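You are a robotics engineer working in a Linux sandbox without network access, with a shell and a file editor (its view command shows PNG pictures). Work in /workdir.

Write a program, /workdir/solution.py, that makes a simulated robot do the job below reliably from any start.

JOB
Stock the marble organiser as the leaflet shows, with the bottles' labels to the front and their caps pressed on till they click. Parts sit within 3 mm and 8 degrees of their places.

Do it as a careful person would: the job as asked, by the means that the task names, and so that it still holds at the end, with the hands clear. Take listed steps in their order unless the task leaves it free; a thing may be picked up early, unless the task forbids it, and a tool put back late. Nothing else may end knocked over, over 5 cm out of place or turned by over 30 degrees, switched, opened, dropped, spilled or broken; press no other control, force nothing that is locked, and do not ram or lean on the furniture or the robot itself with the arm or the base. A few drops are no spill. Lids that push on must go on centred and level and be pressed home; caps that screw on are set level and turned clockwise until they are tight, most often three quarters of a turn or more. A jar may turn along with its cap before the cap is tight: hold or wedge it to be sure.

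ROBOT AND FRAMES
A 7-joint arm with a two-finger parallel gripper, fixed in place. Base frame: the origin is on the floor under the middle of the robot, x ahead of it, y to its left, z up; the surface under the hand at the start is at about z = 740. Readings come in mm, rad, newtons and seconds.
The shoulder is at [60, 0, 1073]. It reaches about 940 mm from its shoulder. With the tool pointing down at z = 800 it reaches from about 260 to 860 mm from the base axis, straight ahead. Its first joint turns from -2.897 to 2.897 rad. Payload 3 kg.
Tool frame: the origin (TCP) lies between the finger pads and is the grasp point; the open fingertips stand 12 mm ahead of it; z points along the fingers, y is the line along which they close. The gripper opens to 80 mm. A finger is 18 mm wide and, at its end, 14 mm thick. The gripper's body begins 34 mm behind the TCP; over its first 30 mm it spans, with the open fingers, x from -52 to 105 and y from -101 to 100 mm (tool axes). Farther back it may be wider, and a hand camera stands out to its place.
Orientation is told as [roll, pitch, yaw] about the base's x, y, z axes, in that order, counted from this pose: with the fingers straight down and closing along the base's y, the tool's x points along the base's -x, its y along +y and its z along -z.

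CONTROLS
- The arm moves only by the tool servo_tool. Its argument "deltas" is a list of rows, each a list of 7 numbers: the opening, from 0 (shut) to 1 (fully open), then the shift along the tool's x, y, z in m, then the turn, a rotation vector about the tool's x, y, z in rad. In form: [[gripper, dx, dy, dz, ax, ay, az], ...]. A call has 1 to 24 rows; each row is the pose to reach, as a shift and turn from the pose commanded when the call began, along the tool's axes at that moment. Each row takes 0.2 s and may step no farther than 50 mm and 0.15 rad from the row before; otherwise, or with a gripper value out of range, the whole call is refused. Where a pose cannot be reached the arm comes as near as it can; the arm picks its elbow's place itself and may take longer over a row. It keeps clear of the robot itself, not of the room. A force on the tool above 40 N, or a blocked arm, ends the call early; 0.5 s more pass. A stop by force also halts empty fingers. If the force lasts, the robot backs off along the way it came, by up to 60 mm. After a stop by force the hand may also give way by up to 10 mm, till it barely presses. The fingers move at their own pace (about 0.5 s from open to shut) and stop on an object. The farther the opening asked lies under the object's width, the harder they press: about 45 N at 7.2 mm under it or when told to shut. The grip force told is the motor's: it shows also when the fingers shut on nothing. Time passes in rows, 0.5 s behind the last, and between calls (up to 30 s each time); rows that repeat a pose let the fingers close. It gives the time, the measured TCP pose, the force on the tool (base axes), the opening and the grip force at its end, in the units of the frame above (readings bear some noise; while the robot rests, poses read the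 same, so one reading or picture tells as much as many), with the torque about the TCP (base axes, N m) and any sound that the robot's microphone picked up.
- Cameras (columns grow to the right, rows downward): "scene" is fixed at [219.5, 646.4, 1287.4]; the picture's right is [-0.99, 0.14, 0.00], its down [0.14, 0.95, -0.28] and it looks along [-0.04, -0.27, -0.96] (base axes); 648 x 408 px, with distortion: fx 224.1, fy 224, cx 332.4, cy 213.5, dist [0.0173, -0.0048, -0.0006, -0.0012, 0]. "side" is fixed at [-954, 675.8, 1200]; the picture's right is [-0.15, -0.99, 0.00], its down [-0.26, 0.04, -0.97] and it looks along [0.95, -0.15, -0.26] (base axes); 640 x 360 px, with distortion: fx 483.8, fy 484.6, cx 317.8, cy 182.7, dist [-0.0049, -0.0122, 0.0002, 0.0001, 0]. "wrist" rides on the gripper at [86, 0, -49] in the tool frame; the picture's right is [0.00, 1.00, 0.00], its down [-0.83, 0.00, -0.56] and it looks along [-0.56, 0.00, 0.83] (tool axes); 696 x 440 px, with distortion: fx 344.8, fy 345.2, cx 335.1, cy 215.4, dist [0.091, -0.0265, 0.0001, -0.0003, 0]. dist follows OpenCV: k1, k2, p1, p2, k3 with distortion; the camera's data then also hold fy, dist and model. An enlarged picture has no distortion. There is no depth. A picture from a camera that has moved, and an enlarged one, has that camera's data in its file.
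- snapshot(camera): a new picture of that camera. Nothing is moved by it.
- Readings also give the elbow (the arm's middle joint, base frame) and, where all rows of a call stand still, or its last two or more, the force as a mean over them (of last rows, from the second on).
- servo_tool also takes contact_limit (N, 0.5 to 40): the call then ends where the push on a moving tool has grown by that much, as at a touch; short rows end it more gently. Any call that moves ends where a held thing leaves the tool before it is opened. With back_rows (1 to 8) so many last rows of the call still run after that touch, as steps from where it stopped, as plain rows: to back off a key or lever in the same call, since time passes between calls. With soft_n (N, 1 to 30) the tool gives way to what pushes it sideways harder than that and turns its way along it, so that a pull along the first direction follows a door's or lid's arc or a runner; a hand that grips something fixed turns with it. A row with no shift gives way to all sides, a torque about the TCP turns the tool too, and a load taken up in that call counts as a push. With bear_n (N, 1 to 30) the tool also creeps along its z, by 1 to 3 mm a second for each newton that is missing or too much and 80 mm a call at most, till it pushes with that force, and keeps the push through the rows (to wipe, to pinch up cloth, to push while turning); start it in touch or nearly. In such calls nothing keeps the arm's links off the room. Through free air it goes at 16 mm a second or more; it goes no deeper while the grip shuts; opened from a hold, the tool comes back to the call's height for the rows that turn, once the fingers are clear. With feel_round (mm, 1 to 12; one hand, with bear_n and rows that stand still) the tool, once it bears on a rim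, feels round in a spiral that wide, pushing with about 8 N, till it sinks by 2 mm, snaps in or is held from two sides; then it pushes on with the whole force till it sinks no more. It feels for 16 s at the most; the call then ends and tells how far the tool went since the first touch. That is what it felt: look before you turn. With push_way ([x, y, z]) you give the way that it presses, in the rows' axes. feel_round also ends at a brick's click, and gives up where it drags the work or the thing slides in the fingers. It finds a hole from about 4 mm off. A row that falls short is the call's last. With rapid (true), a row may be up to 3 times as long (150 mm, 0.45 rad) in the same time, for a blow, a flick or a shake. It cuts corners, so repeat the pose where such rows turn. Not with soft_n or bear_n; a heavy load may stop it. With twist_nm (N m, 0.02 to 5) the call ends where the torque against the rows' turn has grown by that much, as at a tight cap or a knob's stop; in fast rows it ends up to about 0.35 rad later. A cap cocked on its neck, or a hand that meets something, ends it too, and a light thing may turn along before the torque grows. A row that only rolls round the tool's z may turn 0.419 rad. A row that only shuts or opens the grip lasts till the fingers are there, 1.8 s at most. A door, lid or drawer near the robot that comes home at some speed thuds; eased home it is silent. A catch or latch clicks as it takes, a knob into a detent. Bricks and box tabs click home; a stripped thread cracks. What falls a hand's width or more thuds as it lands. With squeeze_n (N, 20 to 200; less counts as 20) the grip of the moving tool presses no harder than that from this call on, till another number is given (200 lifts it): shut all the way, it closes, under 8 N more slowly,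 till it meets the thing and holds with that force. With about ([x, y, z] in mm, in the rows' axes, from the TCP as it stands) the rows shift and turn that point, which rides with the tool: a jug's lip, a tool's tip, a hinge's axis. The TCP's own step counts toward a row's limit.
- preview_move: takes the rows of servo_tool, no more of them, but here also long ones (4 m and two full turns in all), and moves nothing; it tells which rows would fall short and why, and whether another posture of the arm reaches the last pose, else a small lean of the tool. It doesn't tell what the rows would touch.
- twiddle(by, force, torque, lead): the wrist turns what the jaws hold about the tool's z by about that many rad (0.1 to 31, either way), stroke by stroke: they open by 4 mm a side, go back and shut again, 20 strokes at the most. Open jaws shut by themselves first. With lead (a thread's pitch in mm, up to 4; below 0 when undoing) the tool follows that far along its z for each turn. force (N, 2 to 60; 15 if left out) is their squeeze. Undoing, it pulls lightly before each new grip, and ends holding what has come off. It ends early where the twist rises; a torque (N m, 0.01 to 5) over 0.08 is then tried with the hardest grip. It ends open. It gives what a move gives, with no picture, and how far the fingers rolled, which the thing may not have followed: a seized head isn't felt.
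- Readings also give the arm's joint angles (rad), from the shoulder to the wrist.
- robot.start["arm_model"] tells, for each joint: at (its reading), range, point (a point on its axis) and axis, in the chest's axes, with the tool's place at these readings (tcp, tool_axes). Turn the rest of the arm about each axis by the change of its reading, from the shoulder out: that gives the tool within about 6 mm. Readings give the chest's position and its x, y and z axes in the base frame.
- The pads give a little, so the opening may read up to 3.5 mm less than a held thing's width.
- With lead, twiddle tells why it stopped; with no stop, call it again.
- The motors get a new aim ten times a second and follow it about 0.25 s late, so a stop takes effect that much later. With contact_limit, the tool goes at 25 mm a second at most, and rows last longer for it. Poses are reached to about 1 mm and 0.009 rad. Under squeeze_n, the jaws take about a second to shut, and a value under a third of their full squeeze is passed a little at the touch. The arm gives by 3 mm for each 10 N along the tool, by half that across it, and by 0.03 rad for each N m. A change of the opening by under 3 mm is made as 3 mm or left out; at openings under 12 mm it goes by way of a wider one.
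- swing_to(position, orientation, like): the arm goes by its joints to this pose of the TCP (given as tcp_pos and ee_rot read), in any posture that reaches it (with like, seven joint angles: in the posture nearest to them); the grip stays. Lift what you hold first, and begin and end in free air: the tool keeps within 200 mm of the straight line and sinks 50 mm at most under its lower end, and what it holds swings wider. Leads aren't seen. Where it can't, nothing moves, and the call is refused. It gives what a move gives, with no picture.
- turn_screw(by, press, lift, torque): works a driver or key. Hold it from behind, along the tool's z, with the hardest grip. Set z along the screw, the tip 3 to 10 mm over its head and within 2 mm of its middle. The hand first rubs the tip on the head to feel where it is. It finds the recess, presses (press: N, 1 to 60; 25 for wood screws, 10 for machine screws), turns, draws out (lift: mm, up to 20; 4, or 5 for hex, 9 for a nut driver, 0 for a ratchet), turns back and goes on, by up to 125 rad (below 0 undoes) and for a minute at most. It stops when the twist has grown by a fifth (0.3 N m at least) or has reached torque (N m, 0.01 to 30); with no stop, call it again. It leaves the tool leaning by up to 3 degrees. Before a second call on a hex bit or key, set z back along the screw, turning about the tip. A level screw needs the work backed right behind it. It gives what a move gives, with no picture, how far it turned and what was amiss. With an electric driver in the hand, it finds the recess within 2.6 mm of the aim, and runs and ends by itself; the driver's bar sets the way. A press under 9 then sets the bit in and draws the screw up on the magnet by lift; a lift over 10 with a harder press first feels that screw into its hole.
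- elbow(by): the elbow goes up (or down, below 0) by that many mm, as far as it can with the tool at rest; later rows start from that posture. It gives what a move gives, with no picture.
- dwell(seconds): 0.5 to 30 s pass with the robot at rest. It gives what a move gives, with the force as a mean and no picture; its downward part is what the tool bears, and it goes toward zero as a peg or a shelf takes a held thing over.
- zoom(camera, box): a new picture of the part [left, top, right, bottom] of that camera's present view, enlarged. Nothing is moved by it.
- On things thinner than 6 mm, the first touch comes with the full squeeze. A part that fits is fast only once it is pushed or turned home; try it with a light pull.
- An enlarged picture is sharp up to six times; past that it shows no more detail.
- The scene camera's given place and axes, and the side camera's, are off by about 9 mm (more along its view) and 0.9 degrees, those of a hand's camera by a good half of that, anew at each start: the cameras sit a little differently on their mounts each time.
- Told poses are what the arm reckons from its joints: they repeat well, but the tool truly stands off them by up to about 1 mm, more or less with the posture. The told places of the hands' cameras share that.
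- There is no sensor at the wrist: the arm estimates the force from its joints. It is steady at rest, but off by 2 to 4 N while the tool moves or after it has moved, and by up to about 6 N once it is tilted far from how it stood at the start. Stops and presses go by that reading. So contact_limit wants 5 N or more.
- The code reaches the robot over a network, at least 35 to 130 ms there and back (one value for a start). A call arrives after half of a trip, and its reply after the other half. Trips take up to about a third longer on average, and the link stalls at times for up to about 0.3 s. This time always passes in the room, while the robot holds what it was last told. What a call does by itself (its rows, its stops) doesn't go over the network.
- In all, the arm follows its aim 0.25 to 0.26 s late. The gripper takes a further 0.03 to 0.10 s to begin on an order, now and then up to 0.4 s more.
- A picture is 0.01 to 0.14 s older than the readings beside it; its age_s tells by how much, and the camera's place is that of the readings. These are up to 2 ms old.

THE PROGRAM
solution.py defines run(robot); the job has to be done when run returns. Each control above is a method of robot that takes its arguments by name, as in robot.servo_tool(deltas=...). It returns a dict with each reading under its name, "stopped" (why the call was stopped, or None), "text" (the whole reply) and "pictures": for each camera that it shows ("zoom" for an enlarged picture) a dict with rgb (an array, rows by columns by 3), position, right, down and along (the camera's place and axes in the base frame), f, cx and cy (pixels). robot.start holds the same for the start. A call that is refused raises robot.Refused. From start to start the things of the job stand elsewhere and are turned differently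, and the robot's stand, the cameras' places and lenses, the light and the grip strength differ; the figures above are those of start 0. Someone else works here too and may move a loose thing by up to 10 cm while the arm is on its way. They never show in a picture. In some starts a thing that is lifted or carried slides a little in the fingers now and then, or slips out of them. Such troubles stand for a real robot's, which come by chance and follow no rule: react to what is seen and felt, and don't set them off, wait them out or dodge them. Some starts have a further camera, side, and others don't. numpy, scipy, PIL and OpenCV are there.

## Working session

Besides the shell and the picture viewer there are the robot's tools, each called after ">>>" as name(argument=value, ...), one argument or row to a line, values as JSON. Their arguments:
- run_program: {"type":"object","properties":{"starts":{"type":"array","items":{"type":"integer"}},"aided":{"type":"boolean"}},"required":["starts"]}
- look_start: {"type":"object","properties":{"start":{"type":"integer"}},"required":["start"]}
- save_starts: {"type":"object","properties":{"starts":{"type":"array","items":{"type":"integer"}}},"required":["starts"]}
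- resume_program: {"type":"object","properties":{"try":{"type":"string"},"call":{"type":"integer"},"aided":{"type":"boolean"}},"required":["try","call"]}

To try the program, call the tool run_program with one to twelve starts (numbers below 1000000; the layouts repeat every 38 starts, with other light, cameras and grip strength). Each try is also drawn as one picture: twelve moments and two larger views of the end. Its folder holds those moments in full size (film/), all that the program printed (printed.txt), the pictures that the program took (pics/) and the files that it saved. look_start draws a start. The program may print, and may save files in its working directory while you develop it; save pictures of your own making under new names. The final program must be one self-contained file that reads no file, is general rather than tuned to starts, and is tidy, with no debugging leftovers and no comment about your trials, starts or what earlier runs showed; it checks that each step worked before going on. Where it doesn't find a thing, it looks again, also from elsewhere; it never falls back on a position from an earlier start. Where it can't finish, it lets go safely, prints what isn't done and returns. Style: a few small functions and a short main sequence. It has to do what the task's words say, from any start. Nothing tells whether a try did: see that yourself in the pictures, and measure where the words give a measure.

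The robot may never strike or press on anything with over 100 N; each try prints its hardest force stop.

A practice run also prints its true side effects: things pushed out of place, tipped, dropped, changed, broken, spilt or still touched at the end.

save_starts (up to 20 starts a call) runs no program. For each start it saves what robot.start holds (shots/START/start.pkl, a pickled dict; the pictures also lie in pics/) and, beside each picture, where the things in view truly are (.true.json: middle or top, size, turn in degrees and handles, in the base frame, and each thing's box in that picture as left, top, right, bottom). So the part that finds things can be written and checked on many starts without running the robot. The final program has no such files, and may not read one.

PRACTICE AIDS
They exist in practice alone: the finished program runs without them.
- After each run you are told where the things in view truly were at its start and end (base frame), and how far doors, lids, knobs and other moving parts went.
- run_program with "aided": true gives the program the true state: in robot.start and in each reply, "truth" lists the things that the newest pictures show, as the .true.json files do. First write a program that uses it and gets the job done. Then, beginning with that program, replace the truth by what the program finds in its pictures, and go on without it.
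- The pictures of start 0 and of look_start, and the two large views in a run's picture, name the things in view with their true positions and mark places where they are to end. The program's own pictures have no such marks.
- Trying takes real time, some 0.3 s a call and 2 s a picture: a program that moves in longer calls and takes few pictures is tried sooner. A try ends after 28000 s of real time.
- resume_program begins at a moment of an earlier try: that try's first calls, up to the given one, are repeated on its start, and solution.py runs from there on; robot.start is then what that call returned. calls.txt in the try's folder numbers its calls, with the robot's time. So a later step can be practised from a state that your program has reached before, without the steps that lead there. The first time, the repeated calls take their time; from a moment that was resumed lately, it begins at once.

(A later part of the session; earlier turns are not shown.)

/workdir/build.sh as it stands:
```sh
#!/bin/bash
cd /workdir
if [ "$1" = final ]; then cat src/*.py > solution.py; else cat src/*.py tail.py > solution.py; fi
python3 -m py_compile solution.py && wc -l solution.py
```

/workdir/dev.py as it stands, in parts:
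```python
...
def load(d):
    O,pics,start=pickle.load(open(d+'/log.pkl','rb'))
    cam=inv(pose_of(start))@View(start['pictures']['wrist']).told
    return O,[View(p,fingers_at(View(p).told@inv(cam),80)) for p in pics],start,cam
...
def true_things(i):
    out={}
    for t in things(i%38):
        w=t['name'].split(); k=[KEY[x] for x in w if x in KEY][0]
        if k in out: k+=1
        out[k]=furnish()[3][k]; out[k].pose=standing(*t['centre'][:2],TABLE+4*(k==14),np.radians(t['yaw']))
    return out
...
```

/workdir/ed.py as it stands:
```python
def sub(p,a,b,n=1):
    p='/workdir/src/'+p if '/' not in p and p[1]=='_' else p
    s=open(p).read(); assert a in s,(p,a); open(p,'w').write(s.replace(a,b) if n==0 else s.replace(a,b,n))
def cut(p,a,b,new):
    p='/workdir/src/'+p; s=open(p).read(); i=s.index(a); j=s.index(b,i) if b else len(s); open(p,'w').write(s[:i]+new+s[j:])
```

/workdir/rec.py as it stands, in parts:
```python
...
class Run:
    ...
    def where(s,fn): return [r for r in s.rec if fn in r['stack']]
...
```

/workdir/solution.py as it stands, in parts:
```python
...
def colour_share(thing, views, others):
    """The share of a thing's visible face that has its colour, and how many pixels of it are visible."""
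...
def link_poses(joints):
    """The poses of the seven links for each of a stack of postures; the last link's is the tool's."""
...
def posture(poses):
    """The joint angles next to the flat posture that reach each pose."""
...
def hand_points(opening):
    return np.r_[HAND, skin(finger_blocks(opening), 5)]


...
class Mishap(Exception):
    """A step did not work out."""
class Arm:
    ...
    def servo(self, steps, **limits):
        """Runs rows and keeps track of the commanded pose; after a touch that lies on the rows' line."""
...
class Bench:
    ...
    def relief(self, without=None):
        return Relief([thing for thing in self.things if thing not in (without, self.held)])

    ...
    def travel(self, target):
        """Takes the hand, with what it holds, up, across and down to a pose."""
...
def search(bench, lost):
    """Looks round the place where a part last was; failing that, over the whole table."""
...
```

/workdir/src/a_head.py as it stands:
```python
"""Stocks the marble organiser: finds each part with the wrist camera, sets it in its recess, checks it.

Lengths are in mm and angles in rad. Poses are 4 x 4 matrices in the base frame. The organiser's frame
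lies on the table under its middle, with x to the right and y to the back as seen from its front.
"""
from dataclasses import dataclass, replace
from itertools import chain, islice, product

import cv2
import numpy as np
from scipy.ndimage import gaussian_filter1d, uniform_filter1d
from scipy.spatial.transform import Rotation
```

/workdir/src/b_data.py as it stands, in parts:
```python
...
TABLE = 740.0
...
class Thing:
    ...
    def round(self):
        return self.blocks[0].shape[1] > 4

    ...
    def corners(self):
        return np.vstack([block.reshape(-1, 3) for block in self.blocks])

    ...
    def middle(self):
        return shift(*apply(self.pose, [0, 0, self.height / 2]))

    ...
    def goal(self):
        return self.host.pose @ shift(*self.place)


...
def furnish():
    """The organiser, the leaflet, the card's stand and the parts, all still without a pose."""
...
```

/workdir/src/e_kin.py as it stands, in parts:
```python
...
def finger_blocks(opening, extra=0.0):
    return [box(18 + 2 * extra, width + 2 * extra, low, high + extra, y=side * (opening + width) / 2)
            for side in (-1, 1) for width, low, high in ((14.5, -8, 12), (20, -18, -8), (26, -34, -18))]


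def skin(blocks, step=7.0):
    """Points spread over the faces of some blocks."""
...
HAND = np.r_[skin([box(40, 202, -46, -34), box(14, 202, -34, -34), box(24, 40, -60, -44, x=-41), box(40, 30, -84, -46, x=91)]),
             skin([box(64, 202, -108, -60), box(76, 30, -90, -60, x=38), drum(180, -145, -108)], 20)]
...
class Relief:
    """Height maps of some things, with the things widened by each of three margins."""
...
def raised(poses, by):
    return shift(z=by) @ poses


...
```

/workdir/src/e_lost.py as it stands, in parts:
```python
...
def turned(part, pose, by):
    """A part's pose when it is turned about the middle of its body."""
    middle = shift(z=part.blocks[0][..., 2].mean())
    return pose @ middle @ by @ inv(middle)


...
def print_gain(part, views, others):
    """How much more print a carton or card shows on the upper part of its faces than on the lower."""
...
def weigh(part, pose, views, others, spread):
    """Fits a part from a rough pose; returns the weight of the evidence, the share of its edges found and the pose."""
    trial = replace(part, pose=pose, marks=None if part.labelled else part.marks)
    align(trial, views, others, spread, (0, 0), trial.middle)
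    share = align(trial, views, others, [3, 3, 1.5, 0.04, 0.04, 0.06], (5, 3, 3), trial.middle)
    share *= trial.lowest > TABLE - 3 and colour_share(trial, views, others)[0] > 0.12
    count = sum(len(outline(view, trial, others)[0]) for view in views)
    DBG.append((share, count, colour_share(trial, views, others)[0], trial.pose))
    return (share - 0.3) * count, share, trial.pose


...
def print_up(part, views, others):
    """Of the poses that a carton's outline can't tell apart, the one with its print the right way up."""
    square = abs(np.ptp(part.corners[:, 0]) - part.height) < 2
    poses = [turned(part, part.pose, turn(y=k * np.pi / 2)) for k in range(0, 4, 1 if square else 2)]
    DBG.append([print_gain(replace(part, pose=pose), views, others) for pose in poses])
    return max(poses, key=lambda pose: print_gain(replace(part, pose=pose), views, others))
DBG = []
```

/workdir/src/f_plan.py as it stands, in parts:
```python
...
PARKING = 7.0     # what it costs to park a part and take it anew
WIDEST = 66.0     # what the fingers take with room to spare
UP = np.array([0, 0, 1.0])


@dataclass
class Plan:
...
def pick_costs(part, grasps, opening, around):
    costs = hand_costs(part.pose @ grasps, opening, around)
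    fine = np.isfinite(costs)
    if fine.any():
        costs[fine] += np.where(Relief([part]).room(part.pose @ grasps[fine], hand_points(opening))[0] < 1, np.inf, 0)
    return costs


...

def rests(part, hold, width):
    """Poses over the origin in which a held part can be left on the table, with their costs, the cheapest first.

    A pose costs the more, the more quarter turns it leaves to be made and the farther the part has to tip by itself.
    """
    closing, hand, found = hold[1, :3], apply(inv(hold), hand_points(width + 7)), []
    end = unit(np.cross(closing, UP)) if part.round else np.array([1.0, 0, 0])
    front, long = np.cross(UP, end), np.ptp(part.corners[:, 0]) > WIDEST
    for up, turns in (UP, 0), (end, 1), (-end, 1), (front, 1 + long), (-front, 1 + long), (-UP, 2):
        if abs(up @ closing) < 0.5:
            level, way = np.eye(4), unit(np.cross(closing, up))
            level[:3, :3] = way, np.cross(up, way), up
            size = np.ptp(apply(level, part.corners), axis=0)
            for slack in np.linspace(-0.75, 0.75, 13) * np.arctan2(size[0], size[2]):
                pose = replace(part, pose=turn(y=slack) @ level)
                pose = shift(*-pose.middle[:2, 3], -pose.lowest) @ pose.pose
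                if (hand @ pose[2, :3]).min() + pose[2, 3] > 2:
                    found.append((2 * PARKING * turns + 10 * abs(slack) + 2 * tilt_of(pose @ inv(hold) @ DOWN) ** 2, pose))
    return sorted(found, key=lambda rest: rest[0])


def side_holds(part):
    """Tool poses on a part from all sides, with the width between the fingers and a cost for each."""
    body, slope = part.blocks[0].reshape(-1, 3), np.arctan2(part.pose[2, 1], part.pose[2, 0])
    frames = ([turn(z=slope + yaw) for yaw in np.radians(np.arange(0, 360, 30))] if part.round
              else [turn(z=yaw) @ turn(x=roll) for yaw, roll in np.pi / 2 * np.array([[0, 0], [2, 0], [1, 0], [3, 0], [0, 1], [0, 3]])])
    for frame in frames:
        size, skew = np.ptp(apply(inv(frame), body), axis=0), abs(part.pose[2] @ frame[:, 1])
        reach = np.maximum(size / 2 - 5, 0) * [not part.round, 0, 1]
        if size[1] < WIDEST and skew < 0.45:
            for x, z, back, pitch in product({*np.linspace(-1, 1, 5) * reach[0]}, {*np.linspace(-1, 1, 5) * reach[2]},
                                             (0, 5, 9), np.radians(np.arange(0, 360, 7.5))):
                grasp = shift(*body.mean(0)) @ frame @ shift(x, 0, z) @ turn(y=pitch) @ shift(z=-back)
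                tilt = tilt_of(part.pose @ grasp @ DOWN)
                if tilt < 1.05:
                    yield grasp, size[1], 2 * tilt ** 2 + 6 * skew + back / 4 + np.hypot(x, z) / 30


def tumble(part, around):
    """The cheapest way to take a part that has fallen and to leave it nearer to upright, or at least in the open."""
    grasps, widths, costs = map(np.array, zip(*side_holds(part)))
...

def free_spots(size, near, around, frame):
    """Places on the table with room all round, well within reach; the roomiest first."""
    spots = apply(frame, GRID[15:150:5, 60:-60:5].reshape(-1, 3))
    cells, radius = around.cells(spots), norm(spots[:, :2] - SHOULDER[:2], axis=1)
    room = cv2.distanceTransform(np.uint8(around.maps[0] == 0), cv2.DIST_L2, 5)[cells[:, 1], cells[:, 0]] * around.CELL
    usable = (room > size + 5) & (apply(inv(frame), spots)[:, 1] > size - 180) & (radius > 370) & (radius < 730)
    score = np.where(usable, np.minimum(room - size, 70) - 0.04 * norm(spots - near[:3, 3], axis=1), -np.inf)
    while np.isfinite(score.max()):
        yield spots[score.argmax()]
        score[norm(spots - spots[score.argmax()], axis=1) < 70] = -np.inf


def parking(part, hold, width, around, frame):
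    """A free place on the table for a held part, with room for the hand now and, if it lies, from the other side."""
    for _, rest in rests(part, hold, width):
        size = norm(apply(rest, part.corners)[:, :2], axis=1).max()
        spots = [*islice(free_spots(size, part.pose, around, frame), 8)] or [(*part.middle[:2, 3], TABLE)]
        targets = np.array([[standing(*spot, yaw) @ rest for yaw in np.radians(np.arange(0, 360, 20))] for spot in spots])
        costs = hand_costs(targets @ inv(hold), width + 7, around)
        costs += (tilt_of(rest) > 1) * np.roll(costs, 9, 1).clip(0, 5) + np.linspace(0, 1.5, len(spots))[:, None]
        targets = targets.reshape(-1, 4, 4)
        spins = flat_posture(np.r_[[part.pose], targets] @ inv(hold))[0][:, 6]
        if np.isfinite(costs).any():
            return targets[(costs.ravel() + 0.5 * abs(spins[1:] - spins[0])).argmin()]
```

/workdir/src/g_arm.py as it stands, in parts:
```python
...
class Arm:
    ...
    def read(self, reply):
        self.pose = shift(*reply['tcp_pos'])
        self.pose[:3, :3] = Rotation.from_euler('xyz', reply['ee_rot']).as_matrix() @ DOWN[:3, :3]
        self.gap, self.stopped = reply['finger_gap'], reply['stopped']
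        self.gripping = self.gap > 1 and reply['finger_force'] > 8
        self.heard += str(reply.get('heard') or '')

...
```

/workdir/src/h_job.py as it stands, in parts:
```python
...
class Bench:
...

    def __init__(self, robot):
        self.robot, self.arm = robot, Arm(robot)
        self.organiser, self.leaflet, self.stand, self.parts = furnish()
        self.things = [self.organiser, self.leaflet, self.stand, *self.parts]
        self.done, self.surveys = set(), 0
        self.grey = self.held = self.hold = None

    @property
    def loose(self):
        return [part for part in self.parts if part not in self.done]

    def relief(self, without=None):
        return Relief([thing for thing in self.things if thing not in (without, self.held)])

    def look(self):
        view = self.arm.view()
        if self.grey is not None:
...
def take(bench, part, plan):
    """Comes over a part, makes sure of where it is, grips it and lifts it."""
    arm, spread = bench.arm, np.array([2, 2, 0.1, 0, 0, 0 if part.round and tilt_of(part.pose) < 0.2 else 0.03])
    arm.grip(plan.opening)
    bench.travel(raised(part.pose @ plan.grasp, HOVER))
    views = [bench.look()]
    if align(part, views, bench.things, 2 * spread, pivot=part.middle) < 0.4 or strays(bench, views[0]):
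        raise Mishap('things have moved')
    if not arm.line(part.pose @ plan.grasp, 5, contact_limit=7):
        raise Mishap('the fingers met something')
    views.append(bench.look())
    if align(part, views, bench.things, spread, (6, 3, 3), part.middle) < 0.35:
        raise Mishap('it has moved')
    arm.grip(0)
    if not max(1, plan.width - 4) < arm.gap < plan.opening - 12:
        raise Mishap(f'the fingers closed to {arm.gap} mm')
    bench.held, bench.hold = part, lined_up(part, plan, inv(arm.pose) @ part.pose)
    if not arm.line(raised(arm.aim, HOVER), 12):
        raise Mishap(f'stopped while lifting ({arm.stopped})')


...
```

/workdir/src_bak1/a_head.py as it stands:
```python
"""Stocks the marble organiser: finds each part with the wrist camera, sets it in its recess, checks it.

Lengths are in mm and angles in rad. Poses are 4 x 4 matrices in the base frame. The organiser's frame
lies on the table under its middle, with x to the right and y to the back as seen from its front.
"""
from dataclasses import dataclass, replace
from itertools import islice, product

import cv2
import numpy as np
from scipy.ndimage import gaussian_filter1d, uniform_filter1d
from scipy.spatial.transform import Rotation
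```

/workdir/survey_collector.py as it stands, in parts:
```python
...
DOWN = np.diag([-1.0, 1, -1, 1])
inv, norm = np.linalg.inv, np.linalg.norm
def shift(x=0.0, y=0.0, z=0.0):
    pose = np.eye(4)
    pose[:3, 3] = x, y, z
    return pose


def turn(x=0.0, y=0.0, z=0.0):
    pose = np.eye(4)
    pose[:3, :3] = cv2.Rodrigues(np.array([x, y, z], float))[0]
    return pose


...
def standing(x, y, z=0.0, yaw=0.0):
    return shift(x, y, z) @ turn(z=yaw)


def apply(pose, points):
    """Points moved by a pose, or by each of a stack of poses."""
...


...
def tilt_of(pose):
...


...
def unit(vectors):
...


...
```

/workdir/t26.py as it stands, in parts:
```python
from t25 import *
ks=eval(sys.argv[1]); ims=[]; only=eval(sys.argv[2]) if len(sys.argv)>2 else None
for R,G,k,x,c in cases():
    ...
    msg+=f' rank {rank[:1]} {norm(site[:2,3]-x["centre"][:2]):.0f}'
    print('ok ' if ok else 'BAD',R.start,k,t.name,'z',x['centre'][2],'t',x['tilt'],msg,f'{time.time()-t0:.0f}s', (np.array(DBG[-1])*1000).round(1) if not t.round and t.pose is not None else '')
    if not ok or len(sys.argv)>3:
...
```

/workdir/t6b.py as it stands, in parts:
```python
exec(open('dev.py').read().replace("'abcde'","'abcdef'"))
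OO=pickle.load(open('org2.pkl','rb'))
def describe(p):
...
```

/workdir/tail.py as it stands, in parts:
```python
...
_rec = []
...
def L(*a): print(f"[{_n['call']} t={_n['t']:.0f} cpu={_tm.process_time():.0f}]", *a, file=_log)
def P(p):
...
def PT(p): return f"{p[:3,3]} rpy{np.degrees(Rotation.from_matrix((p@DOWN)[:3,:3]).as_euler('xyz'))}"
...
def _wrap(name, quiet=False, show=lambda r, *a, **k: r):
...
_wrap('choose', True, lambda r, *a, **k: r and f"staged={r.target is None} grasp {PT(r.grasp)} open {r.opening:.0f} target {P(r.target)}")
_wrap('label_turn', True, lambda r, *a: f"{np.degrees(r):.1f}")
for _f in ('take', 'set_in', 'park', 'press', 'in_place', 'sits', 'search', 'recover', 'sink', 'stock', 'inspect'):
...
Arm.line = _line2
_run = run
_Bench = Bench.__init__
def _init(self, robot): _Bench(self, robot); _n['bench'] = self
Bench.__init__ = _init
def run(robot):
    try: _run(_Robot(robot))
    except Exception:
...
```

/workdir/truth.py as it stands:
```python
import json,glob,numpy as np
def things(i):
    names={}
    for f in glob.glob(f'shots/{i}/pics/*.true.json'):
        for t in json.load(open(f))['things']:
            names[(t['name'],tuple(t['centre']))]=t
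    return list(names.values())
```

```bash
cd /workdir && cat > t30.py <<'E'
exec(open('dev.py').read().replace("'abcde'","'abcdef'"))
OO=pickle.load(open('org2.pkl','rb'))
def settle(part,pose):
    u=pose[2,:3]
    if part.round:
        t=tilt_of(pose); size=np.ptp(part.corners,axis=0); tip=np.arctan2(size[0],size[2]); h=unit(np.array([u[0],u[1],0]))
        n=UP if t<tip else -UP if t>np.pi-tip*.5 else h
    else:
        n=np.eye(3)[abs(u).argmax()]*np.sign(u[abs(u).argmax()])
    w=pose[:3,:3]@n; p=turn(*np.cross(w,UP)/max(1e-9,norm(np.cross(w,UP)))*np.arccos(np.clip(w[2],-1,1)))@pose; q=replace(part,pose=p)
    return shift(*(replace(part,pose=pose).middle[:2,3]-q.middle[:2,3]),TABLE-q.lowest)@p
rng=np.random.default_rng(int(sys.argv[1]))
for n in range(int(sys.argv[2])):
    i=rng.integers(38); k=rng.choice(eval(sys.argv[3]))
    org,leaf,stand,parts=furnish(); known=[org,leaf,stand]+parts; t0=time.time()
    x,y,a=OO[i]; org.pose=standing(x,y,740,a); T=true_things(i)
    for j,t in T.items(): parts[j].pose=t.pose
    if parts[k].pose is None: parts[k].pose=parts[4].pose
    stand.pose=raised(parts[14].pose,-4)
    for p in parts[:k]: p.pose=p.goal
    part=parts[k]; start=part.pose; rel=Relief([t for t in known if t is not part])
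    rest={0:turn(y=np.pi/2),1:turn(x=np.pi/2),2:turn(x=np.pi)}[rng.choice(3,p=[.1,.8,.1] if not part.round else [.5,0,.5] if part.closure else [1,0,0] if part.labelled else [.8,0,.2])]
    if k==17: rest=turn(y=np.radians(142))
    for _ in range(200):
        u=rng.uniform(0,.8); c=start[:2,3]*(1-u)+part.goal[:2,3]*u+rng.normal(0,25,2); part.pose=standing(*c,0,rng.uniform(0,6.3))@rest; part.pose=raised(part.pose,TABLE-part.lowest)
        cells=rel.cells(apply(part.pose,skin(part.blocks))); h=rel.maps[0][cells[:,1],cells[:,0]]
        if h.max()==0: break
        if h.max()<759 and h.min()>750: part.pose=raised(part.pose,18); break
    out=[f"L{i} {part.name} t{np.degrees(tilt_of(part.pose)):.0f} z{part.lowest-740:.0f} r{norm(part.middle[:2,3]-[60,0]):.0f}:"]
    for it in range(7):
        if tilt_of(part.pose)<.1: break
        p=tumble(part,rel)
        if p is None: out.append('NOPLAN'); break
        tgt=parking(part,inv(p.hold),p.width,rel,org.pose)
        if tgt is None: out.append('NOPARK'); break
        out.append(f"[{np.degrees(tilt_of(part.pose@p.grasp@DOWN)):.0f}>{np.degrees(tilt_of(tgt@p.grasp@DOWN)):.0f} t{np.degrees(tilt_of(tgt)):.0f}]")
        part.pose=settle(part,tgt)
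    else: out.append('LOOP')
    print(*out,f'{time.time()-t0:.0f}s',flush=True)
E
(python3 t30.py 1 30 "[0,1,2,3,4,5,6,7,8,9]" > v/o1.txt 2>&1 & python3 t30.py 2 30 "[10,11,12,13,15,16,17,18]" > v/o2.txt 2>&1; wait); cat v/o1.txt v/o2.txt | sort -k2
```

```text
L32 bamboo lid t142 z0 r278: [16>58 t100] [52>29 t8] 1s
L24 bath gel bottle t90 z0 r458: [15>69 t6] 1s
L14 bath gel bottle t90 z0 r516: [15>69 t6] 1s
L27 bath gel bottle t90 z0 r576: [15>58 t17] 1s
L15 bath gel bottle t90 z0 r627: [15>58 t17] 1s
L36 bath gel bottle t90 z18 r533: [52>38 t0] 1s
L22 bath salts jar t90 z0 r653: [30>60 t0] 1s
L20 bath salts jar t90 z18 r543: NOPLAN 0s
L7 cap t180 z0 r380: [30>51 t99] [45>24 t21] 3s
L0 cap t180 z0 r576: [30>51 t99] [30>46 t14] 4s
L17 cap t180 z0 r619: [30>51 t99] [30>46 t14] 4s
L8 cap t180 z0 r645: [30>51 t99] [30>46 t14] 4s
L25 cap t180 z0 r677: [30>51 t99] [30>46 t14] 3s
L31 cap t180 z18 r537: [30>51 t99] [30>46 t14] 2s
L36 cap t90 z0 r447: NOPLAN 0s
L2 cap t90 z0 r477: NOPLAN 0s
L21 cap t90 z0 r497: [15>47 t28] 1s
L1 cap t90 z0 r552: [45>24 t21] 1s
L25 cap t90 z0 r635: [15>47 t28] 1s
L18 comb t90 z0 r615: [30>60 t90] [45>36 t9] 7s
L12 comb t90 z0 r720: [30>60 t90] [30>51 t9] 7s
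L35 conditioner bottle t90 z0 r651: [8>8 t90] [30>46 t14] 1s
L23 conditioner bottle t90 z0 r664: [15>69 t6] 1s
L27 conditioner bottle t90 z18 r487: [30>60 t0] 1s
L33 conditioner bottle t90 z18 r523: [15>58 t17] 1s
L17 conditioner bottle t90 z18 r557: [15>58 t17] 1s
L5 conditioner bottle t90 z18 r575: [22>65 t3] 1s
L35 cork t180 z0 r417: [0>0 t180] [0>0 t180] [0>0 t180] [0>0 t180] [0>0 t180] [0>0 t180] [0>0 t180] LOOP 11s
L18 cork t180 z0 r443: [0>0 t180] [0>0 t180] [0>0 t180] [0>0 t180] [0>0 t180] [0>0 t180] [0>0 t180] LOOP 10s
L10 cork t180 z0 r476: [0>0 t180] [0>0 t180] [0>0 t180] [0>0 t180] [0>0 t180] [0>0 t180] [0>0 t180] LOOP 11s
L37 cork t180 z0 r516: [0>0 t180] [0>0 t180] [0>0 t180] [0>0 t180] [0>0 t180] [0>0 t180] [0>0 t180] LOOP 10s
L26 cork t180 z0 r603: NOPLAN 1s
L16 cork t180 z0 r698: [0>0 t180] [0>0 t180] [0>0 t180] [0>0 t180] [0>0 t180] [0>0 t180] [0>0 t180] LOOP 10s
L31 cork t90 z0 r420: [23>27 t40] 1s
L16 cork t90 z0 r667: [23>23 t90] [23>51 t16] 2s
L6 cork t90 z0 r697: [38>28 t24] 1s
L8 cork t90 z0 r729: [22>51 t16] 1s
L11 cotton pad jar t90 z0 r266: [15>15 t90] [15>63 t12] 2s
L29 cotton pad jar t90 z0 r768: [0>53 t37] 0s
L37 cotton pad jar t90 z0 r788: [30>60 t0] 1s
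L9 cotton pad jar t90 z18 r467: [8>64 t19] 0s
L36 dental kit t90 z0 r627: [8>81 t90] [60>30 t0] 4s
L19 dental kit t90 z0 r628: [45>45 t90] [38>52 t0] 8s
L26 dental kit t90 z0 r786: [30>60 t90] [45>45 t0] 6s
L32 glass t180 z0 r743: [38>53 t90] [45>45 t0] 5s
L19 glass t90 z0 r435: [8>74 t9] 1s
L34 glass t90 z0 r656: [22>63 t4] 1s
L33 glass t90 z0 r709: [15>71 t4] 1s
L17 glass t90 z0 r717: [15>71 t4] 1s
L33 glass t90 z0 r717: [23>59 t9] 1s
L10 glass t90 z18 r480: [8>60 t22] 1s
L29 sewing kit t90 z0 r511: [22>65 t3] 5s
L17 shampoo bottle t90 z0 r659: [30>60 t0] 1s
L29 shower cap t180 z18 r520: [52>38 t90] [38>52 t0] 9s
L9 shower cap t90 z0 r260: [15>15 t90] [15>69 t6] 8s
L8 shower cap t90 z0 r388: [8>68 t14] 4s
L31 shower cap t90 z0 r576: [23>23 t90] [22>65 t2] 6s
L25 shower cap t90 z0 r644: [22>68 t0] 2s
L17 shower cap t90 z0 r645: [15>66 t9] 4s
L21 shower cap t90 z0 r678: [23>65 t2] 4s
```

```bash
cd /workdir && python3 - <<'E'
from ed import *
cut('f_plan.py','def rests(','def free_spots','''def rests(part, hold, width):
    """Poses over the origin in which a held part can be left on a table, with their costs, the cheapest first.

    It is turned about the line along which the fingers close. Let go, it tips on as long as that lowers its centre;
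    each quarter turn that it is then still off upright costs another parking.
    """
    closing, level = hold[1, :3].round(9 if part.round else 0), np.eye(4)
    up = UP if abs(closing[2]) < 0.5 else np.array([1.0, 0, 0])
    level[:3, :3] = np.cross(closing, up), closing, up
    poses = PITCHES @ level @ shift(z=-part.centre)
    heights = -apply(poses, part.corners)[..., 2].min(1)
    poses[:, 2, 3] += heights
    starts = ends = np.arange(len(poses))
    for _ in range(30):
        ends = ends + np.argmin([heights.take(ends + k, mode='wrap') + 1e-3 * abs(k) for k in (-1, 0, 1)], 0) - 1
    _, y, z = poses[ends % len(poses), 2, :3].T
    turns = 1 - (z > 0.9) + (z < -0.5) + (abs(y) > 0.9) * (np.ptp(part.corners[:, 0]) > WIDEST)
    tools, tipping = poses @ inv(hold), abs(ends - starts) * 2 * np.pi / len(poses)
    body, fingers = ((points @ tools[:, 2, :3].T).min(0) + tools[:, 2, 3]
                     for points in (HAND, np.reshape(finger_blocks(width + 7), (-1, 3))))
    costs = (2 * PARKING * maximum_filter1d(turns, 3, mode='wrap') + 12 * tipping + 3 * tilt_of(tools @ DOWN) ** 2
             + 2 * (body < 12))
    return [(costs[k], poses[k]) for k in costs.argsort() if min(body[k] - 4, fingers[k]) > 2]


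def side_holds(part):
    """Tool poses on a part from all sides, each with the width between the fingers and a cost."""
    spin = turn(z=part.round * np.arctan2(part.pose[2, 1], part.pose[2, 0]))
    frames = [turn(z=yaw) for yaw in np.radians(np.arange(0, 360, 30 if part.round else 90))]
    for frame in spin @ [*frames, turn(x=np.pi / 2), turn(x=-np.pi / 2)]:
        body, across = apply(inv(frame), part.blocks[0].reshape(-1, 3)), part.corners @ frame[:3, 1]
        middle = frame @ shift(body[:, 0].mean(), (across.min() + across.max()) / 2, body[:, 2].mean())
        reach, skew = np.maximum(np.ptp(body, axis=0) / 2 - 3, 0), abs(part.pose[2] @ frame[:, 1])
        if np.ptp(across) < WIDEST and skew < 0.45:
            xs, zs = (-3, 0, 3) if part.round else np.linspace(-1, 1, 5) * reach[0], np.linspace(-1, 1, 5) * reach[2]
            for pitch in PITCHES[::2][tilt_of(part.pose @ frame @ PITCHES[::2] @ DOWN) < 1.05]:
                cost = 3 * tilt_of(part.pose @ frame @ pitch @ DOWN) ** 2 + 6 * skew
                for x, z, back in product({*xs}, {*zs}, (0, 5, 9)):
                    edge = (abs(x) > 0.9 * reach[0] > 0) + (abs(z) > 0.9 * reach[2] > 0) + (part.round and x != 0)
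                    yield (middle @ shift(x, 0, z) @ pitch @ shift(z=-back), np.ptp(across).round(),
                           cost + back / 4 + edge + np.hypot(x, z) / 30)


def tumble(part, around):
    """The cheapest way to take a part that has fallen and to leave it nearer to upright, or at least in the open."""
    grasps, widths, costs = map(np.array, zip(*side_holds(part)))
    best, plan = np.inf, None
    for width, room in product(set(widths), (16, 8)):
        opening = min(80, width + room)
        picks = pick_costs(part, grasps[widths == width], opening, around) + costs[widths == width] + 3 * (room < 10)
        for pick, grasp in sorted(zip(picks, grasps[widths == width]), key=lambda way: way[0]):
            for cost, _ in rests(part, inv(grasp), width)[:1] if pick < best else ():
                if pick + cost < best:
                    best, plan = pick + cost, Plan(grasp, width, opening, grasp, None)
    return plan


''')
sub('f_plan.py',"UP = np.array([0, 0, 1.0])\n","UP = np.array([0, 0, 1.0])\nPITCHES = np.array([turn(y=pitch) for pitch in np.radians(np.arange(0, 360, 3))])\n")
sub('f_plan.py',"WIDEST = 66.0","WIDEST = 68.0")
sub('f_plan.py',"    for _, rest in rests(part, hold, width):","    for _, rest in rests(part, hold, width)[:12]:")
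sub('a_head.py',"import gaussian_filter1d, uniform","import gaussian_filter1d, maximum_filter1d, uniform")
sub('b_data.py','''    @property
    def middle(self):''','''    @cached_property
    def centre(self):
        """Height of the centre of mass."""
        volumes = [np.ptp(block, axis=(0, 1)).prod() for block in self.blocks]
        return np.average([block[..., 2].mean() for block in self.blocks], weights=volumes)

    @property
    def middle(self):''')
sub('a_head.py',"from itertools","from functools import cached_property\nfrom itertools")
sub('h_job.py',"< arm.gap < plan.opening - 12:","< arm.gap < min(plan.width + 20, max(plan.width + 4, plan.opening - 12)):")
s=open('t30.py').read(); a=s.index('def settle'); b=s.index('rng=np')
s=s[:a]+'''def settle(part,pose,c):
    H=lambda p: (lambda z:apply(p,[0,0,part.centre])[2]-z)(replace(part,pose=p).lowest)
    p=pose
    for d in (.002,-.002):
        while H(turn(*c*d)@p)<H(p)-1e-4: p=turn(*c*d)@p
    q=replace(part,pose=p)
    return shift(*(replace(part,pose=pose).middle[:2,3]-q.middle[:2,3]),TABLE-q.lowest)@p
'''+s[b:]
s=s.replace("settle(part,tgt)","settle(part,tgt,(tgt@p.grasp)[:3,1])").replace("rest=turn(y=np.radians(142))","rest=turn(y=np.radians(142))\n    if k in (0,1,2,3,4,5,6,7,8,9,15,16,18): rest=rest@turn(z=rng.uniform(0,6))")
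open('t30.py','w').write(s)
E
(python3 t30.py 1 30 "[0,1,2,3,4,5,6,7,8,9]" > v/o1.txt 2>&1 & python3 t30.py 2 30 "[10,11,12,13,15,16,17,18]" > v/o2.txt 2>&1; wait); cat v/o1.txt v/o2.txt | sort -k2
```

```text
L18 bamboo lid t142 z0 r432: NOPLAN 0s
L25 bamboo lid t142 z0 r673: [52>27 t63] 3s
L26 bamboo lid t142 z0 r683: [46>27 t69] 3s
L14 bath gel bottle t90 z0 r468: [12>57 t21] 13s
L37 bath gel bottle t90 z0 r484: [30>60 t0] 9s
L7 bath gel bottle t90 z0 r503: [12>66 t12] 4s
L37 bath gel bottle t90 z0 r557: [48>39 t3] 9s
L21 bath gel bottle t90 z0 r560: [30>60 t0] 6s
L1 bath gel bottle t90 z0 r586: [30>60 t0] 5s
L1 bath gel bottle t90 z0 r656: [18>3 t90] [30>60 t0] 27s
L34 bath gel bottle t90 z0 r699: [30>39 t21] 16s
L37 bath salts jar t90 z0 r467: [30>60 t0] 12s
L31 bath salts jar t90 z0 r535: [12>12 t90] [30>60 t0] 28s
L32 bath salts jar t90 z0 r589: [30>51 t9] 16s
L12 bath salts jar t90 z0 r643: [24>2 t90] [30>60 t0] 19s
L14 bath salts jar t90 z0 r676: [30>60 t0] 12s
L13 cap t180 z0 r540: [30>45 t105] [48>24 t18] 27s
L17 cap t180 z0 r563: [30>45 t105] [30>45 t15] 35s
L35 cap t180 z0 r574: [30>45 t105] [30>45 t15] 33s
L17 cap t180 z0 r577: [30>45 t105] [30>45 t15] 34s
L17 cap t180 z0 r589: [30>45 t105] [30>45 t15] 35s
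L0 cap t180 z0 r608: [30>45 t105] [30>45 t15] 34s
L3 cap t180 z0 r667: [30>45 t105] [30>45 t15] 26s
L8 cap t180 z0 r756: [30>45 t105] [30>45 t15] 26s
L7 cap t180 z18 r434: [36>45 t99] [54>27 t9] 18s
L17 cap t90 z0 r581: [24>45 t21] 13s
L31 cap t90 z0 r587: [54>27 t9] 11s
L19 cap t90 z18 r428: [12>42 t36] 5s
L37 cap t90 z18 r463: [0>6 t90] [18>45 t27] 17s
L16 comb t90 z0 r652: [60>30 t0] 17s
L13 comb t90 z0 r660: [24>66 t90] [42>48 t0] 25s
L34 comb t90 z0 r764: [24>66 t90] [18>60 t12] 25s
L36 comb t90 z0 r766: [24>66 t90] [18>60 t12] 23s
L34 conditioner bottle t90 z0 r487: [0>3 t90] [24>54 t12] 22s
L13 conditioner bottle t90 z0 r555: [18>60 t12] 3s
L17 conditioner bottle t90 z18 r500: [18>60 t12] 20s
L30 conditioner bottle t90 z18 r589: [30>60 t0] 11s
L10 cork t180 z0 r543: [24>54 t102] [54>24 t12] 33s
L0 cork t180 z0 r625: [24>54 t102] [54>24 t12] 25s
L17 cork t90 z0 r533: [6>3 t90] [42>24 t24] 43s
L8 cork t90 z0 r667: [30>45 t15] 10s
L2 cotton pad jar t90 z0 r461: [30>54 t6] 8s
L37 cotton pad jar t90 z0 r710: [24>57 t9] 10s
L23 cotton pad jar t90 z0 r736: [24>63 t3] 5s
L11 cotton pad jar t90 z18 r350: [18>33 t39] 10s
L6 dental kit t90 z0 r574: [60>27 t3] 17s
L5 dental kit t90 z0 r658: [36>54 t90] [36>39 t15] 29s
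L3 dental kit t90 z0 r664: [36>54 t90] [30>54 t6] 32s
L37 glass t180 z0 r633: [36>51 t93] [54>36 t0] 49s
L1 glass t90 z0 r740: [24>45 t21] 5s
L13 glass t90 z0 r780: [6>63 t21] 9s
L29 lotion bottle t90 z0 r641: [36>39 t15] 16s
L17 sewing kit t180 z0 r577: [48>39 t93] [42>48 t0] 34s
L13 sewing kit t90 z0 r370: [12>60 t18] 11s
L3 sewing kit t90 z18 r526: [0>0 t90] [48>36 t6] 20s
L17 shampoo bottle t90 z0 r697: [30>54 t6] 12s
L37 shower cap t180 z0 r342: [48>36 t96] [36>54 t0] 43s
L9 shower cap t90 z0 r278: [12>12 t90] [48>42 t0] 13s
L31 shower cap t90 z0 r576: [12>66 t12] 3s
L20 shower cap t90 z18 r465: [0>0 t90] [48>42 t0] 20s
```

```bash
cd /workdir && python3 - <<'E'
from ed import *
cut('f_plan.py','def rests(','def free_spots','''def rests(part, grasps, width):
    """Poses over the origin in which a part can be left on a table, and their costs for each of some grasps.

    The grasps close along one line, about which the part is turned. Let go, it tips on as long as that lowers its
    centre; each quarter turn that it is then still off upright costs more parking.
    """
    closing, level = grasps[0, :3, 1].round(9 if part.round else 0), np.eye(4)
    up = UP if abs(closing[2]) < 0.5 else np.array([1.0, 0, 0])
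    level[:3, :3] = np.cross(closing, up), closing, up
    poses = PITCHES @ level @ shift(z=-part.centre)
    heights = -apply(poses, part.corners)[..., 2].min(1)
    poses[:, 2, 3] += heights
    starts = ends = np.arange(len(poses))
    for _ in range(30):
        ends = ends + np.argmin([heights.take(ends + k, mode='wrap') + 1e-3 * abs(k) for k in (-1, 0, 1)], 0) - 1
    _, y, z = poses[ends % len(poses), 2, :3].T
    turns = 1 - (z > 0.9) + (z < -0.5) + (abs(y) > 0.9) * (np.ptp(part.corners[:, 0]) > WIDEST)
    tools, tipping = poses @ grasps[:, None], abs(ends - starts) * 2 * np.pi / len(poses)
    body, fingers = ((tools[..., 2, :3] @ points.T).min(2) + tools[..., 2, 3]
                     for points in (HAND[ConvexHull(HAND).vertices], np.reshape(finger_blocks(width + 7), (-1, 3))))
    costs = 2 * PARKING * maximum_filter1d(turns, 3, mode='wrap') + 12 * tipping + 3 * tilt_of(tools @ DOWN) ** 2
    return poses, np.where((body > 6) & (fingers > 2), costs + 2 * (body < 12), np.inf)


def side_holds(part):
    """For each line along which the fingers may close on a part: its width there, tool poses on it and their costs."""
    spin = turn(z=part.round * np.arctan2(part.pose[2, 1], part.pose[2, 0]))
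    frames = [turn(z=yaw) for yaw in np.radians(np.arange(0, 360, 30 if part.round else 90))]
    for frame in spin @ [*frames, turn(x=np.pi / 2), turn(x=-np.pi / 2)]:
        body, across = apply(inv(frame), part.blocks[0].reshape(-1, 3)), part.corners @ frame[:3, 1]
        middle = frame @ shift(body[:, 0].mean(), (across.min() + across.max()) / 2, body[:, 2].mean())
        reach, skew = np.maximum(np.ptp(body, axis=0)[::2] / 2 - 3, 0.1), abs(part.pose[2] @ frame[:, 1])
        if np.ptp(across) < WIDEST and skew < 0.45:
            reach[0] = 3 if part.round else reach[0]
            spots = np.array([*product((-1, 0, 1) if part.round else (-1, -0.5, 0, 0.5, 1), (-1, -0.5, 0, 0.5, 1))])
            pitches = PITCHES[::2][tilt_of(part.pose @ frame @ PITCHES[::2] @ DOWN) < 1.05]
            grasps = np.array([middle @ shift(x, 0, z) @ pitches @ shift(z=-back)
                               for x, z in spots * reach for back in (0, 5, 9)])
            costs = (abs(spots) == 1).sum(1) + norm(spots * reach, axis=1) / 30 + 6 * skew
            costs = np.add.outer(costs, (0, 1.2, 2.2)).reshape(-1, 1) + 3 * tilt_of(part.pose @ grasps @ DOWN) ** 2
            yield np.ptp(across), grasps.reshape(-1, 4, 4), costs.ravel()


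def tumble(part, around):
    """The cheapest way to take a part that has fallen and to leave it nearer to upright, or at least in the open."""
    best, plan = np.inf, None
    for width, grasps, costs in side_holds(part):
        costs = costs + rests(part, grasps, width)[1].min(1)
        for opening, extra in (min(80, width + 16), 0), (width + 8, 3):
            hopeful = np.flatnonzero(costs + extra < best)
            totals = pick_costs(part, grasps[hopeful], opening, around) + costs[hopeful] + extra
            if totals.min(initial=np.inf) < best:
                grasp = grasps[hopeful[totals.argmin()]]
                best, plan = totals.min(), Plan(grasp, width, opening, grasp, None)
    return plan


''')
sub('f_plan.py',"    for _, rest in rests(part, hold, width)[:12]:\n","    poses, (prices,) = rests(part, inv(hold)[None], width)\n    for rest in poses[prices.argsort()[:min(12, np.isfinite(prices).sum())]]:\n")
sub('a_head.py',"from scipy.spatial.transform","from scipy.spatial import ConvexHull\nfrom scipy.spatial.transform")
E
(python3 t30.py 1 30 "[0,1,2,3,4,5,6,7,8,9]" > v/o1.txt 2>&1 & python3 t30.py 2 30 "[10,11,12,13,15,16,17,18]" > v/o2.txt 2>&1; wait); cat v/o1.txt v/o2.txt | sort -k2 | awk 'NR%3==0 || /NOP|LOOP|Err|File/'
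```

```text
L18 bamboo lid t142 z0 r432: NOPLAN 2s
L26 bamboo lid t142 z0 r683: [46>27 t69] 1s
L7 bath gel bottle t90 z0 r503: [6>63 t21] 1s
L1 bath gel bottle t90 z0 r586: [30>60 t0] 1s
L37 bath salts jar t90 z0 r467: [30>60 t0] 1s
L12 bath salts jar t90 z0 r643: [24>2 t90] [30>60 t0] 2s
L17 cap t180 z0 r563: [30>45 t105] [30>45 t15] 3s
L17 cap t180 z0 r589: [30>45 t105] [30>45 t15] 3s
L8 cap t180 z0 r756: [30>45 t105] [30>45 t15] 3s
L31 cap t90 z0 r587: [48>24 t18] 1s
L16 comb t90 z0 r652: [60>30 t0] 2s
L36 comb t90 z0 r766: [24>66 t90] [18>60 t12] 2s
L17 conditioner bottle t90 z18 r500: [18>60 t12] 1s
L0 cork t180 z0 r625: [24>51 t105] [54>24 t12] 5s
L2 cotton pad jar t90 z0 r461: [30>54 t6] 1s
L11 cotton pad jar t90 z18 r350: [18>33 t39] 1s
L3 dental kit t90 z0 r664: [36>54 t90] [30>54 t6] 2s
L13 glass t90 z0 r780: [6>63 t21] 1s
L13 sewing kit t90 z0 r370: [12>60 t18] 1s
L37 shower cap t180 z0 r342: [48>36 t96] [36>54 t0] 3s
L20 shower cap t90 z18 r465: [0>0 t90] [24>60 t6] 3s
```

```bash
cd /workdir && python3 - <<'E'
from ed import *
sub('e_lost.py',"    DBG.append((share, count, colour_share(trial, views, others)[0], trial.pose))\n","")
sub('e_lost.py',"    DBG.append([print_gain(replace(part, pose=pose), views, others) for pose in poses])\n","")
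sub('e_lost.py',"DBG = []\n","")
s=open('t26.py').read()
s=s.replace("ks=eval(","""import dev
DBG=[]; _w=weigh
def w2(part,*a):
    r=_w(part,*a); DBG.append((r[1],round(r[0]/(r[1]-.3+1e-9)),0,r[2])); return r
dev.weigh=w2
ks=eval(""",1).replace("(np.array(DBG[-1])*1000).round(1) if not t.round and t.pose is not None else ''","''")
open('t26.py','w').write(s)
s=open('tail.py').read()
s=s.replace("_wrap('label_turn'","""def _truth_near(t, pose):
    if pose is None: return ''
    m = replace(t, pose=pose).middle[:3, 3]
    c = [x for r in _rec[-4:] if r['truth'] for x in (r['truth']['things'] if isinstance(r['truth'], dict) else r['truth']) if abs(x['size'][0] - np.ptp(t.corners[:, 0])) < 1.5 and (not t.labelled or t.name.split()[0] in x['name']) and norm(x['centre'] - m) < 60]
    x = c and min(c, key=lambda x: norm(x['centre'] - m))
    return f"mid {m} tilt {np.degrees(tilt_of(pose)):.0f} low {replace(t, pose=pose).lowest - TABLE:.0f}" + (f" TRUE off {m - x['centre']} tilt {x['tilt']}" if x else '')
_wrap('any_way_up', True, lambda r, t, v, *a: f"{t.name} n={len(v)} s={r[0]:.2f} {_truth_near(t, r[1])}")
_wrap('find', False, lambda r, b, t, *a: f"{t.name} {_truth_near(t, t.pose) or 'LOST'}")
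_wrap('tumble', True, lambda r, t, *a: r and f"tool tilt {np.degrees(tilt_of(t.pose @ r.grasp @ DOWN)):.0f} grasp {PT(r.grasp)} width {r.width:.0f} open {r.opening:.0f}")
_wrap('parking', True, lambda r, t, h, *a: 'NOWHERE' if r is None else f"{P(r)} tilt {np.degrees(tilt_of(r)):.0f} tool tilt {np.degrees(tilt_of(r @ inv(h) @ DOWN)):.0f}")
_wrap('label_turn'""",1)
s=s.replace("_run = run\n","_run = run\nimport builtins as _bi\ndef print(*a, **k):\n    if 'file' not in k: L('PRINT', *a)\n    _bi.print(*a, **k)\n",1)
open('tail.py','w').write(s)
E
cat > drop2.py <<'E'

_set_in, _dropped, _rng = set_in, set(), []
DROP_P, DROP_TILT, DROP_ONLY = 1.0, 0.5, None
def set_in(bench, part, plan):
    if not _rng: _rng.append(np.random.default_rng(int(abs(bench.organiser.pose[0, 3] * 1000)) % 9973))
    rng, arm = _rng[0], bench.arm
    if part in _dropped or (DROP_ONLY and bench.parts.index(part) not in DROP_ONLY) or rng.random() > DROP_P:
        _dropped.add(part); return _set_in(bench, part, plan)
    _dropped.add(part)
    end = raised(part.host.pose @ plan.target @ inv(bench.hold), 45); u = rng.uniform(0.05, 0.6)
    at = link_poses(np.linspace(*posture(np.array([arm.aim, end])), 101)[int(100 * u)][None])[-1, 0]
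    rel = bench.relief(); pts = np.r_[hand_points(arm.gap), apply(bench.hold, skin(part.blocks))]
    at = at @ turn(*rng.uniform(-DROP_TILT, DROP_TILT, 2)); at[2, 3] = TABLE + 80
    while min(rel.room(at[None], pts)[2, 0], apply(at, pts)[:, 2].min() - TABLE - 30) < 22: at = raised(at, 10)
    bench.travel(at)
    arm.opening = 80; arm.servo(np.outer([1, 2], [*rng.uniform(-8, 8, 2), 0, 0, 0, 0]))
    raise Mishap('DROPPED on purpose')
E
cat > ev2.py <<'E'
import sys,re
for d in sys.argv[1:]:
    print('==',d)
    for l in open(d+'/log.txt'):
        l=re.sub(r' t=\d+ cpu=\d+','',l.rstrip()); l=re.sub(r' +',' ',l)
        if re.search(r'PRINT|find ->|tumble ->|parking ->|REFUSED|Traceback|STOP.*(40|block)',l):
            l=re.sub(r'grasp .*width','w',l); l=re.sub(r'parking -> (\[.*?\]) rv\[.*?\]',r'parking \1',l); print(l[:150])
E
./build.sh && cat drop2.py >> solution.py && sed -i 's/^DROP_P, DROP_TILT, DROP_ONLY = .*/DROP_P, DROP_TILT, DROP_ONLY = 1.0, 0.5, set(range(19)) - {14}/' solution.py && python3 -m py_compile solution.py
```

```text
1471 solution.py
```

>>> run_program(
  starts=[1,2],
  aided=true,
)

```text
start 1: the program ran to its end; ended at 6114 s after 2809 calls; force stops 1, the hardest at 155 N; side effects: none; picture: runs/021_start1/film.png
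truly, at the start (base frame, mm): small shampoo bottle middle [199.0, 529.0, 774.0], turned 157.0 degrees; small conditioner bottle middle [366.0, 624.0, 774.0], turned -99.0 degrees; small bath gel bottle middle [132.0, 700.0, 774.0], turned 148.0 degrees; small lotion bottle middle [186.0, 593.0, 774.0], turned 21.0 degrees; dental kit carton middle [218.0, 366.0, 757.0], turned -37.0 degrees; comb carton middle [325.0, 734.0, 760.0], turned 61.0 degrees; shower cap carton middle [786.0, 344.0, 766.0], turned -114.0 degrees; sewing kit carton middle [849.0, 112.0, 762.0], turned 179.0 degrees; smoked glass middle [621.0, 470.0, 779.0], turned -65.0 degrees; smoked glass middle [706.0, 384.0, 779.0], turned 87.0 degrees; cotton pad jar middle [551.0, 96.0, 762.0], turned -70.0 degrees; bamboo lid middle [735.0, -62.0, 752.0], turned -138.0 degrees; bath salts jar middle [639.0, 147.0, 767.0], turned 156.0 degrees; cork stopper middle [367.0, 196.0, 750.0], turned 94.0 degrees; welcome card middle [739.0, 67.0, 772.0], turned 45.0 degrees; black bottle cap middle [51.0, 582.0, 748.0], turned -30.0 degrees
truly, at the end (base frame, mm): small shampoo bottle middle [398.0, 525.0, 780.0], turned -45.0 degrees; small conditioner bottle middle [449.0, 1029.0, 754.0], turned -95.0 degrees; small bath gel bottle middle [466.0, 457.0, 780.0], turned -46.0 degrees; small lotion bottle middle [499.0, 423.0, 780.0], turned -45.0 degrees; dental kit carton middle [403.0, 440.0, 763.0], turned -45.0 degrees; comb carton middle [373.0, 410.0, 766.0], turned 135.0 degrees; shower cap carton middle [310.0, 412.0, 772.0], turned -45.0 degrees; sewing kit carton middle [369.0, 352.0, 768.0], turned -45.0 degrees; smoked glass middle [536.0, 378.0, 785.0], turned -153.0 degrees; smoked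 glass middle [586.0, 328.0, 785.0], turned -28.0 degrees; cotton pad jar middle [444.0, 297.0, 768.0], turned -74.0 degrees; bamboo lid middle [445.0, 297.0, 795.0], turned -87.0 degrees; bath salts jar middle [495.0, 241.0, 773.0], turned -72.0 degrees; cork stopper middle [496.0, 241.0, 802.0], turned 157.0 degrees; welcome card middle [517.0, 307.0, 774.0], turned -45.0 degrees; black bottle cap middle [466.0, 457.0, 812.0], turned -153.0 degrees
shampoo bottle: DROPPED on purpose
conditioner bottle: DROPPED on purpose
conditioner bottle: there is no room to grip it
conditioner bottle: there is no room to grip it
conditioner bottle: there is no room to grip it
conditioner bottle: there is no room to grip it
conditioner bottle: there is no room to grip it
conditioner bottle: it is not to be seen
conditioner bottle: there is no room to grip it
conditioner bottle: there is no room to grip it
conditioner bottle: there is no room to grip it
conditioner bottle: there is no room to grip it
conditioner bottle: there is no room to grip it
bath gel bottle: DROPPED on purpose
lotion bottle: DROPPED on purpose
cap: DROPPED on purpose
cap: things have moved
cap: things have moved
cap: it has moved
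cap: things have moved
cap: things have moved
cap: DROPPED on purpose
cap: it has moved
cap: things have moved
cap: things have moved
cap: things have moved
cap: things have moved
cap: things have moved
cap: things have moved
cap: things have moved
cap: DROPPED on purpose
glass: DROPPED on purpose
glass: things have moved
glass: DROPPED on purpose
glass: things have moved
dental kit: DROPPED on purpose
comb: DROPPED on purpose
shower cap: it found no way there; nothing moved
sewing kit: DROPPED on purpose
cotton pad jar: DROPPED on purpose
bath salts jar: DROPPED on purpose
bamboo lid: DROPPED on purpose
cork: DROPPED on purpose
Not done: conditioner bottle, cap
calls 2809 sim 6114.2 cpu 1285

start 2: the program ran to its end; ended at 8703 s after 3474 calls; force stops 0; side effects: hk lotion cap on the floor; hk salts on the floor; picture: runs/021_start2/film.png
truly, at the start (base frame, mm): small shampoo bottle middle [505.0, 225.0, 774.0], turned -76.0 degrees; small conditioner bottle middle [481.0, 157.0, 774.0], turned 148.0 degrees; small bath gel bottle middle [413.0, 329.0, 774.0], turned -100.0 degrees; small lotion bottle middle [413.0, 258.0, 774.0], turned -52.0 degrees; dental kit carton middle [716.0, 212.0, 757.0], turned -119.0 degrees; comb carton middle [595.0, 261.0, 760.0], turned 89.0 degrees; shower cap carton middle [635.0, -361.0, 766.0], turned 8.0 degrees; sewing kit carton middle [400.0, -327.0, 762.0], turned -115.0 degrees; smoked glass middle [595.0, -279.0, 779.0], turned -101.0 degrees; smoked glass middle [601.0, -486.0, 779.0], turned 61.0 degrees; cotton pad jar middle [370.0, -432.0, 762.0], turned 57.0 degrees; bamboo lid middle [516.0, -320.0, 752.0], turned 100.0 degrees; bath salts jar middle [456.0, -525.0, 767.0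], turned 176.0 degrees; cork stopper middle [321.0, -205.0, 750.0], turned 151.0 degrees; welcome card middle [470.0, -475.0, 772.0], turned 0.0 degrees; black bottle cap middle [477.0, 388.0, 748.0], turned -62.0 degrees
truly, at the end (base frame, mm): small shampoo bottle middle [552.0, 91.0, 780.0], turned -90.0 degrees; small conditioner bottle middle [553.0, 42.0, 780.0], turned -90.0 degrees; small bath gel bottle middle [552.0, -7.0, 780.0], turned -90.0 degrees; small lotion bottle middle [552.0, -54.0, 780.0], turned -90.0 degrees; dental kit carton middle [497.0, 26.0, 763.0], turned -90.0 degrees; comb carton middle [455.0, 25.0, 766.0], turned 90.0 degrees; shower cap carton middle [410.0, 71.0, 772.0], turned 90.0 degrees; sewing kit carton middle [411.0, -12.0, 768.0], turned 90.0 degrees; smoked glass middle [546.0, -181.0, 785.0], turned -157.0 degrees; smoked glass middle [545.0, -112.0, 785.0], turned 174.0 degrees; cotton pad jar middle [424.0, -105.0, 768.0], turned 60.0 degrees; bamboo lid middle [424.0, -105.0, 795.0], turned 177.0 degrees; bath salts jar middle [199.0, -1183.0, 21.0], turned 94.0 degrees; cork stopper middle [322.0, -204.0, 750.0], turned 150.0 degrees; welcome card middle [484.0, -148.0, 774.0], turned -90.0 degrees; black bottle cap middle [553.0, 42.0, 812.0], turned -99.0 degrees
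shampoo bottle: DROPPED on purpose
conditioner bottle: DROPPED on purpose
bath gel bottle: DROPPED on purpose
lotion bottle: DROPPED on purpose
cap: DROPPED on purpose
cap: DROPPED on purpose
cap: there is no room to grip it
cap: it is not to be seen
cap: DROPPED on purpose
cap: it is not to be seen
cap: it is not to be seen
cap: it is not to be seen
cap: it is not to be seen
cap: it is not to be seen
cap: it is not to be seen
cap: it is not to be seen
cap: it is not to be seen
cap: it is not to be seen
cap: it is not to be seen
cap: it is not to be seen
cap: it is not to be seen
glass: DROPPED on purpose
glass: things have moved
glass: DROPPED on purpose
dental kit: DROPPED on purpose
comb: DROPPED on purpose
comb: things have moved
shower cap: DROPPED on purpose
sewing kit: things have moved
sewing kit: DROPPED on purpose
card: the fingers closed to 0.0 mm
cotton pad jar: DROPPED on purpose
bath salts jar: DROPPED on purpose
bath salts jar: it is not to be seen
bath salts jar: it is not to be seen
bath salts jar: it is not to be seen
bath salts jar: it is not to be seen
bath salts jar: it is not to be seen
bath salts jar: it is not to be seen
bath salts jar: it is not to be seen
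bath salts jar: it is not to be seen
bath salts jar: it is not to be seen
bath salts jar: it is not to be seen
bath salts jar: it is not to be seen
bamboo lid: DROPPED on purpose
Not done: cap, bath salts jar, cork
calls 3474 sim 8702.7 cpu 2519
```

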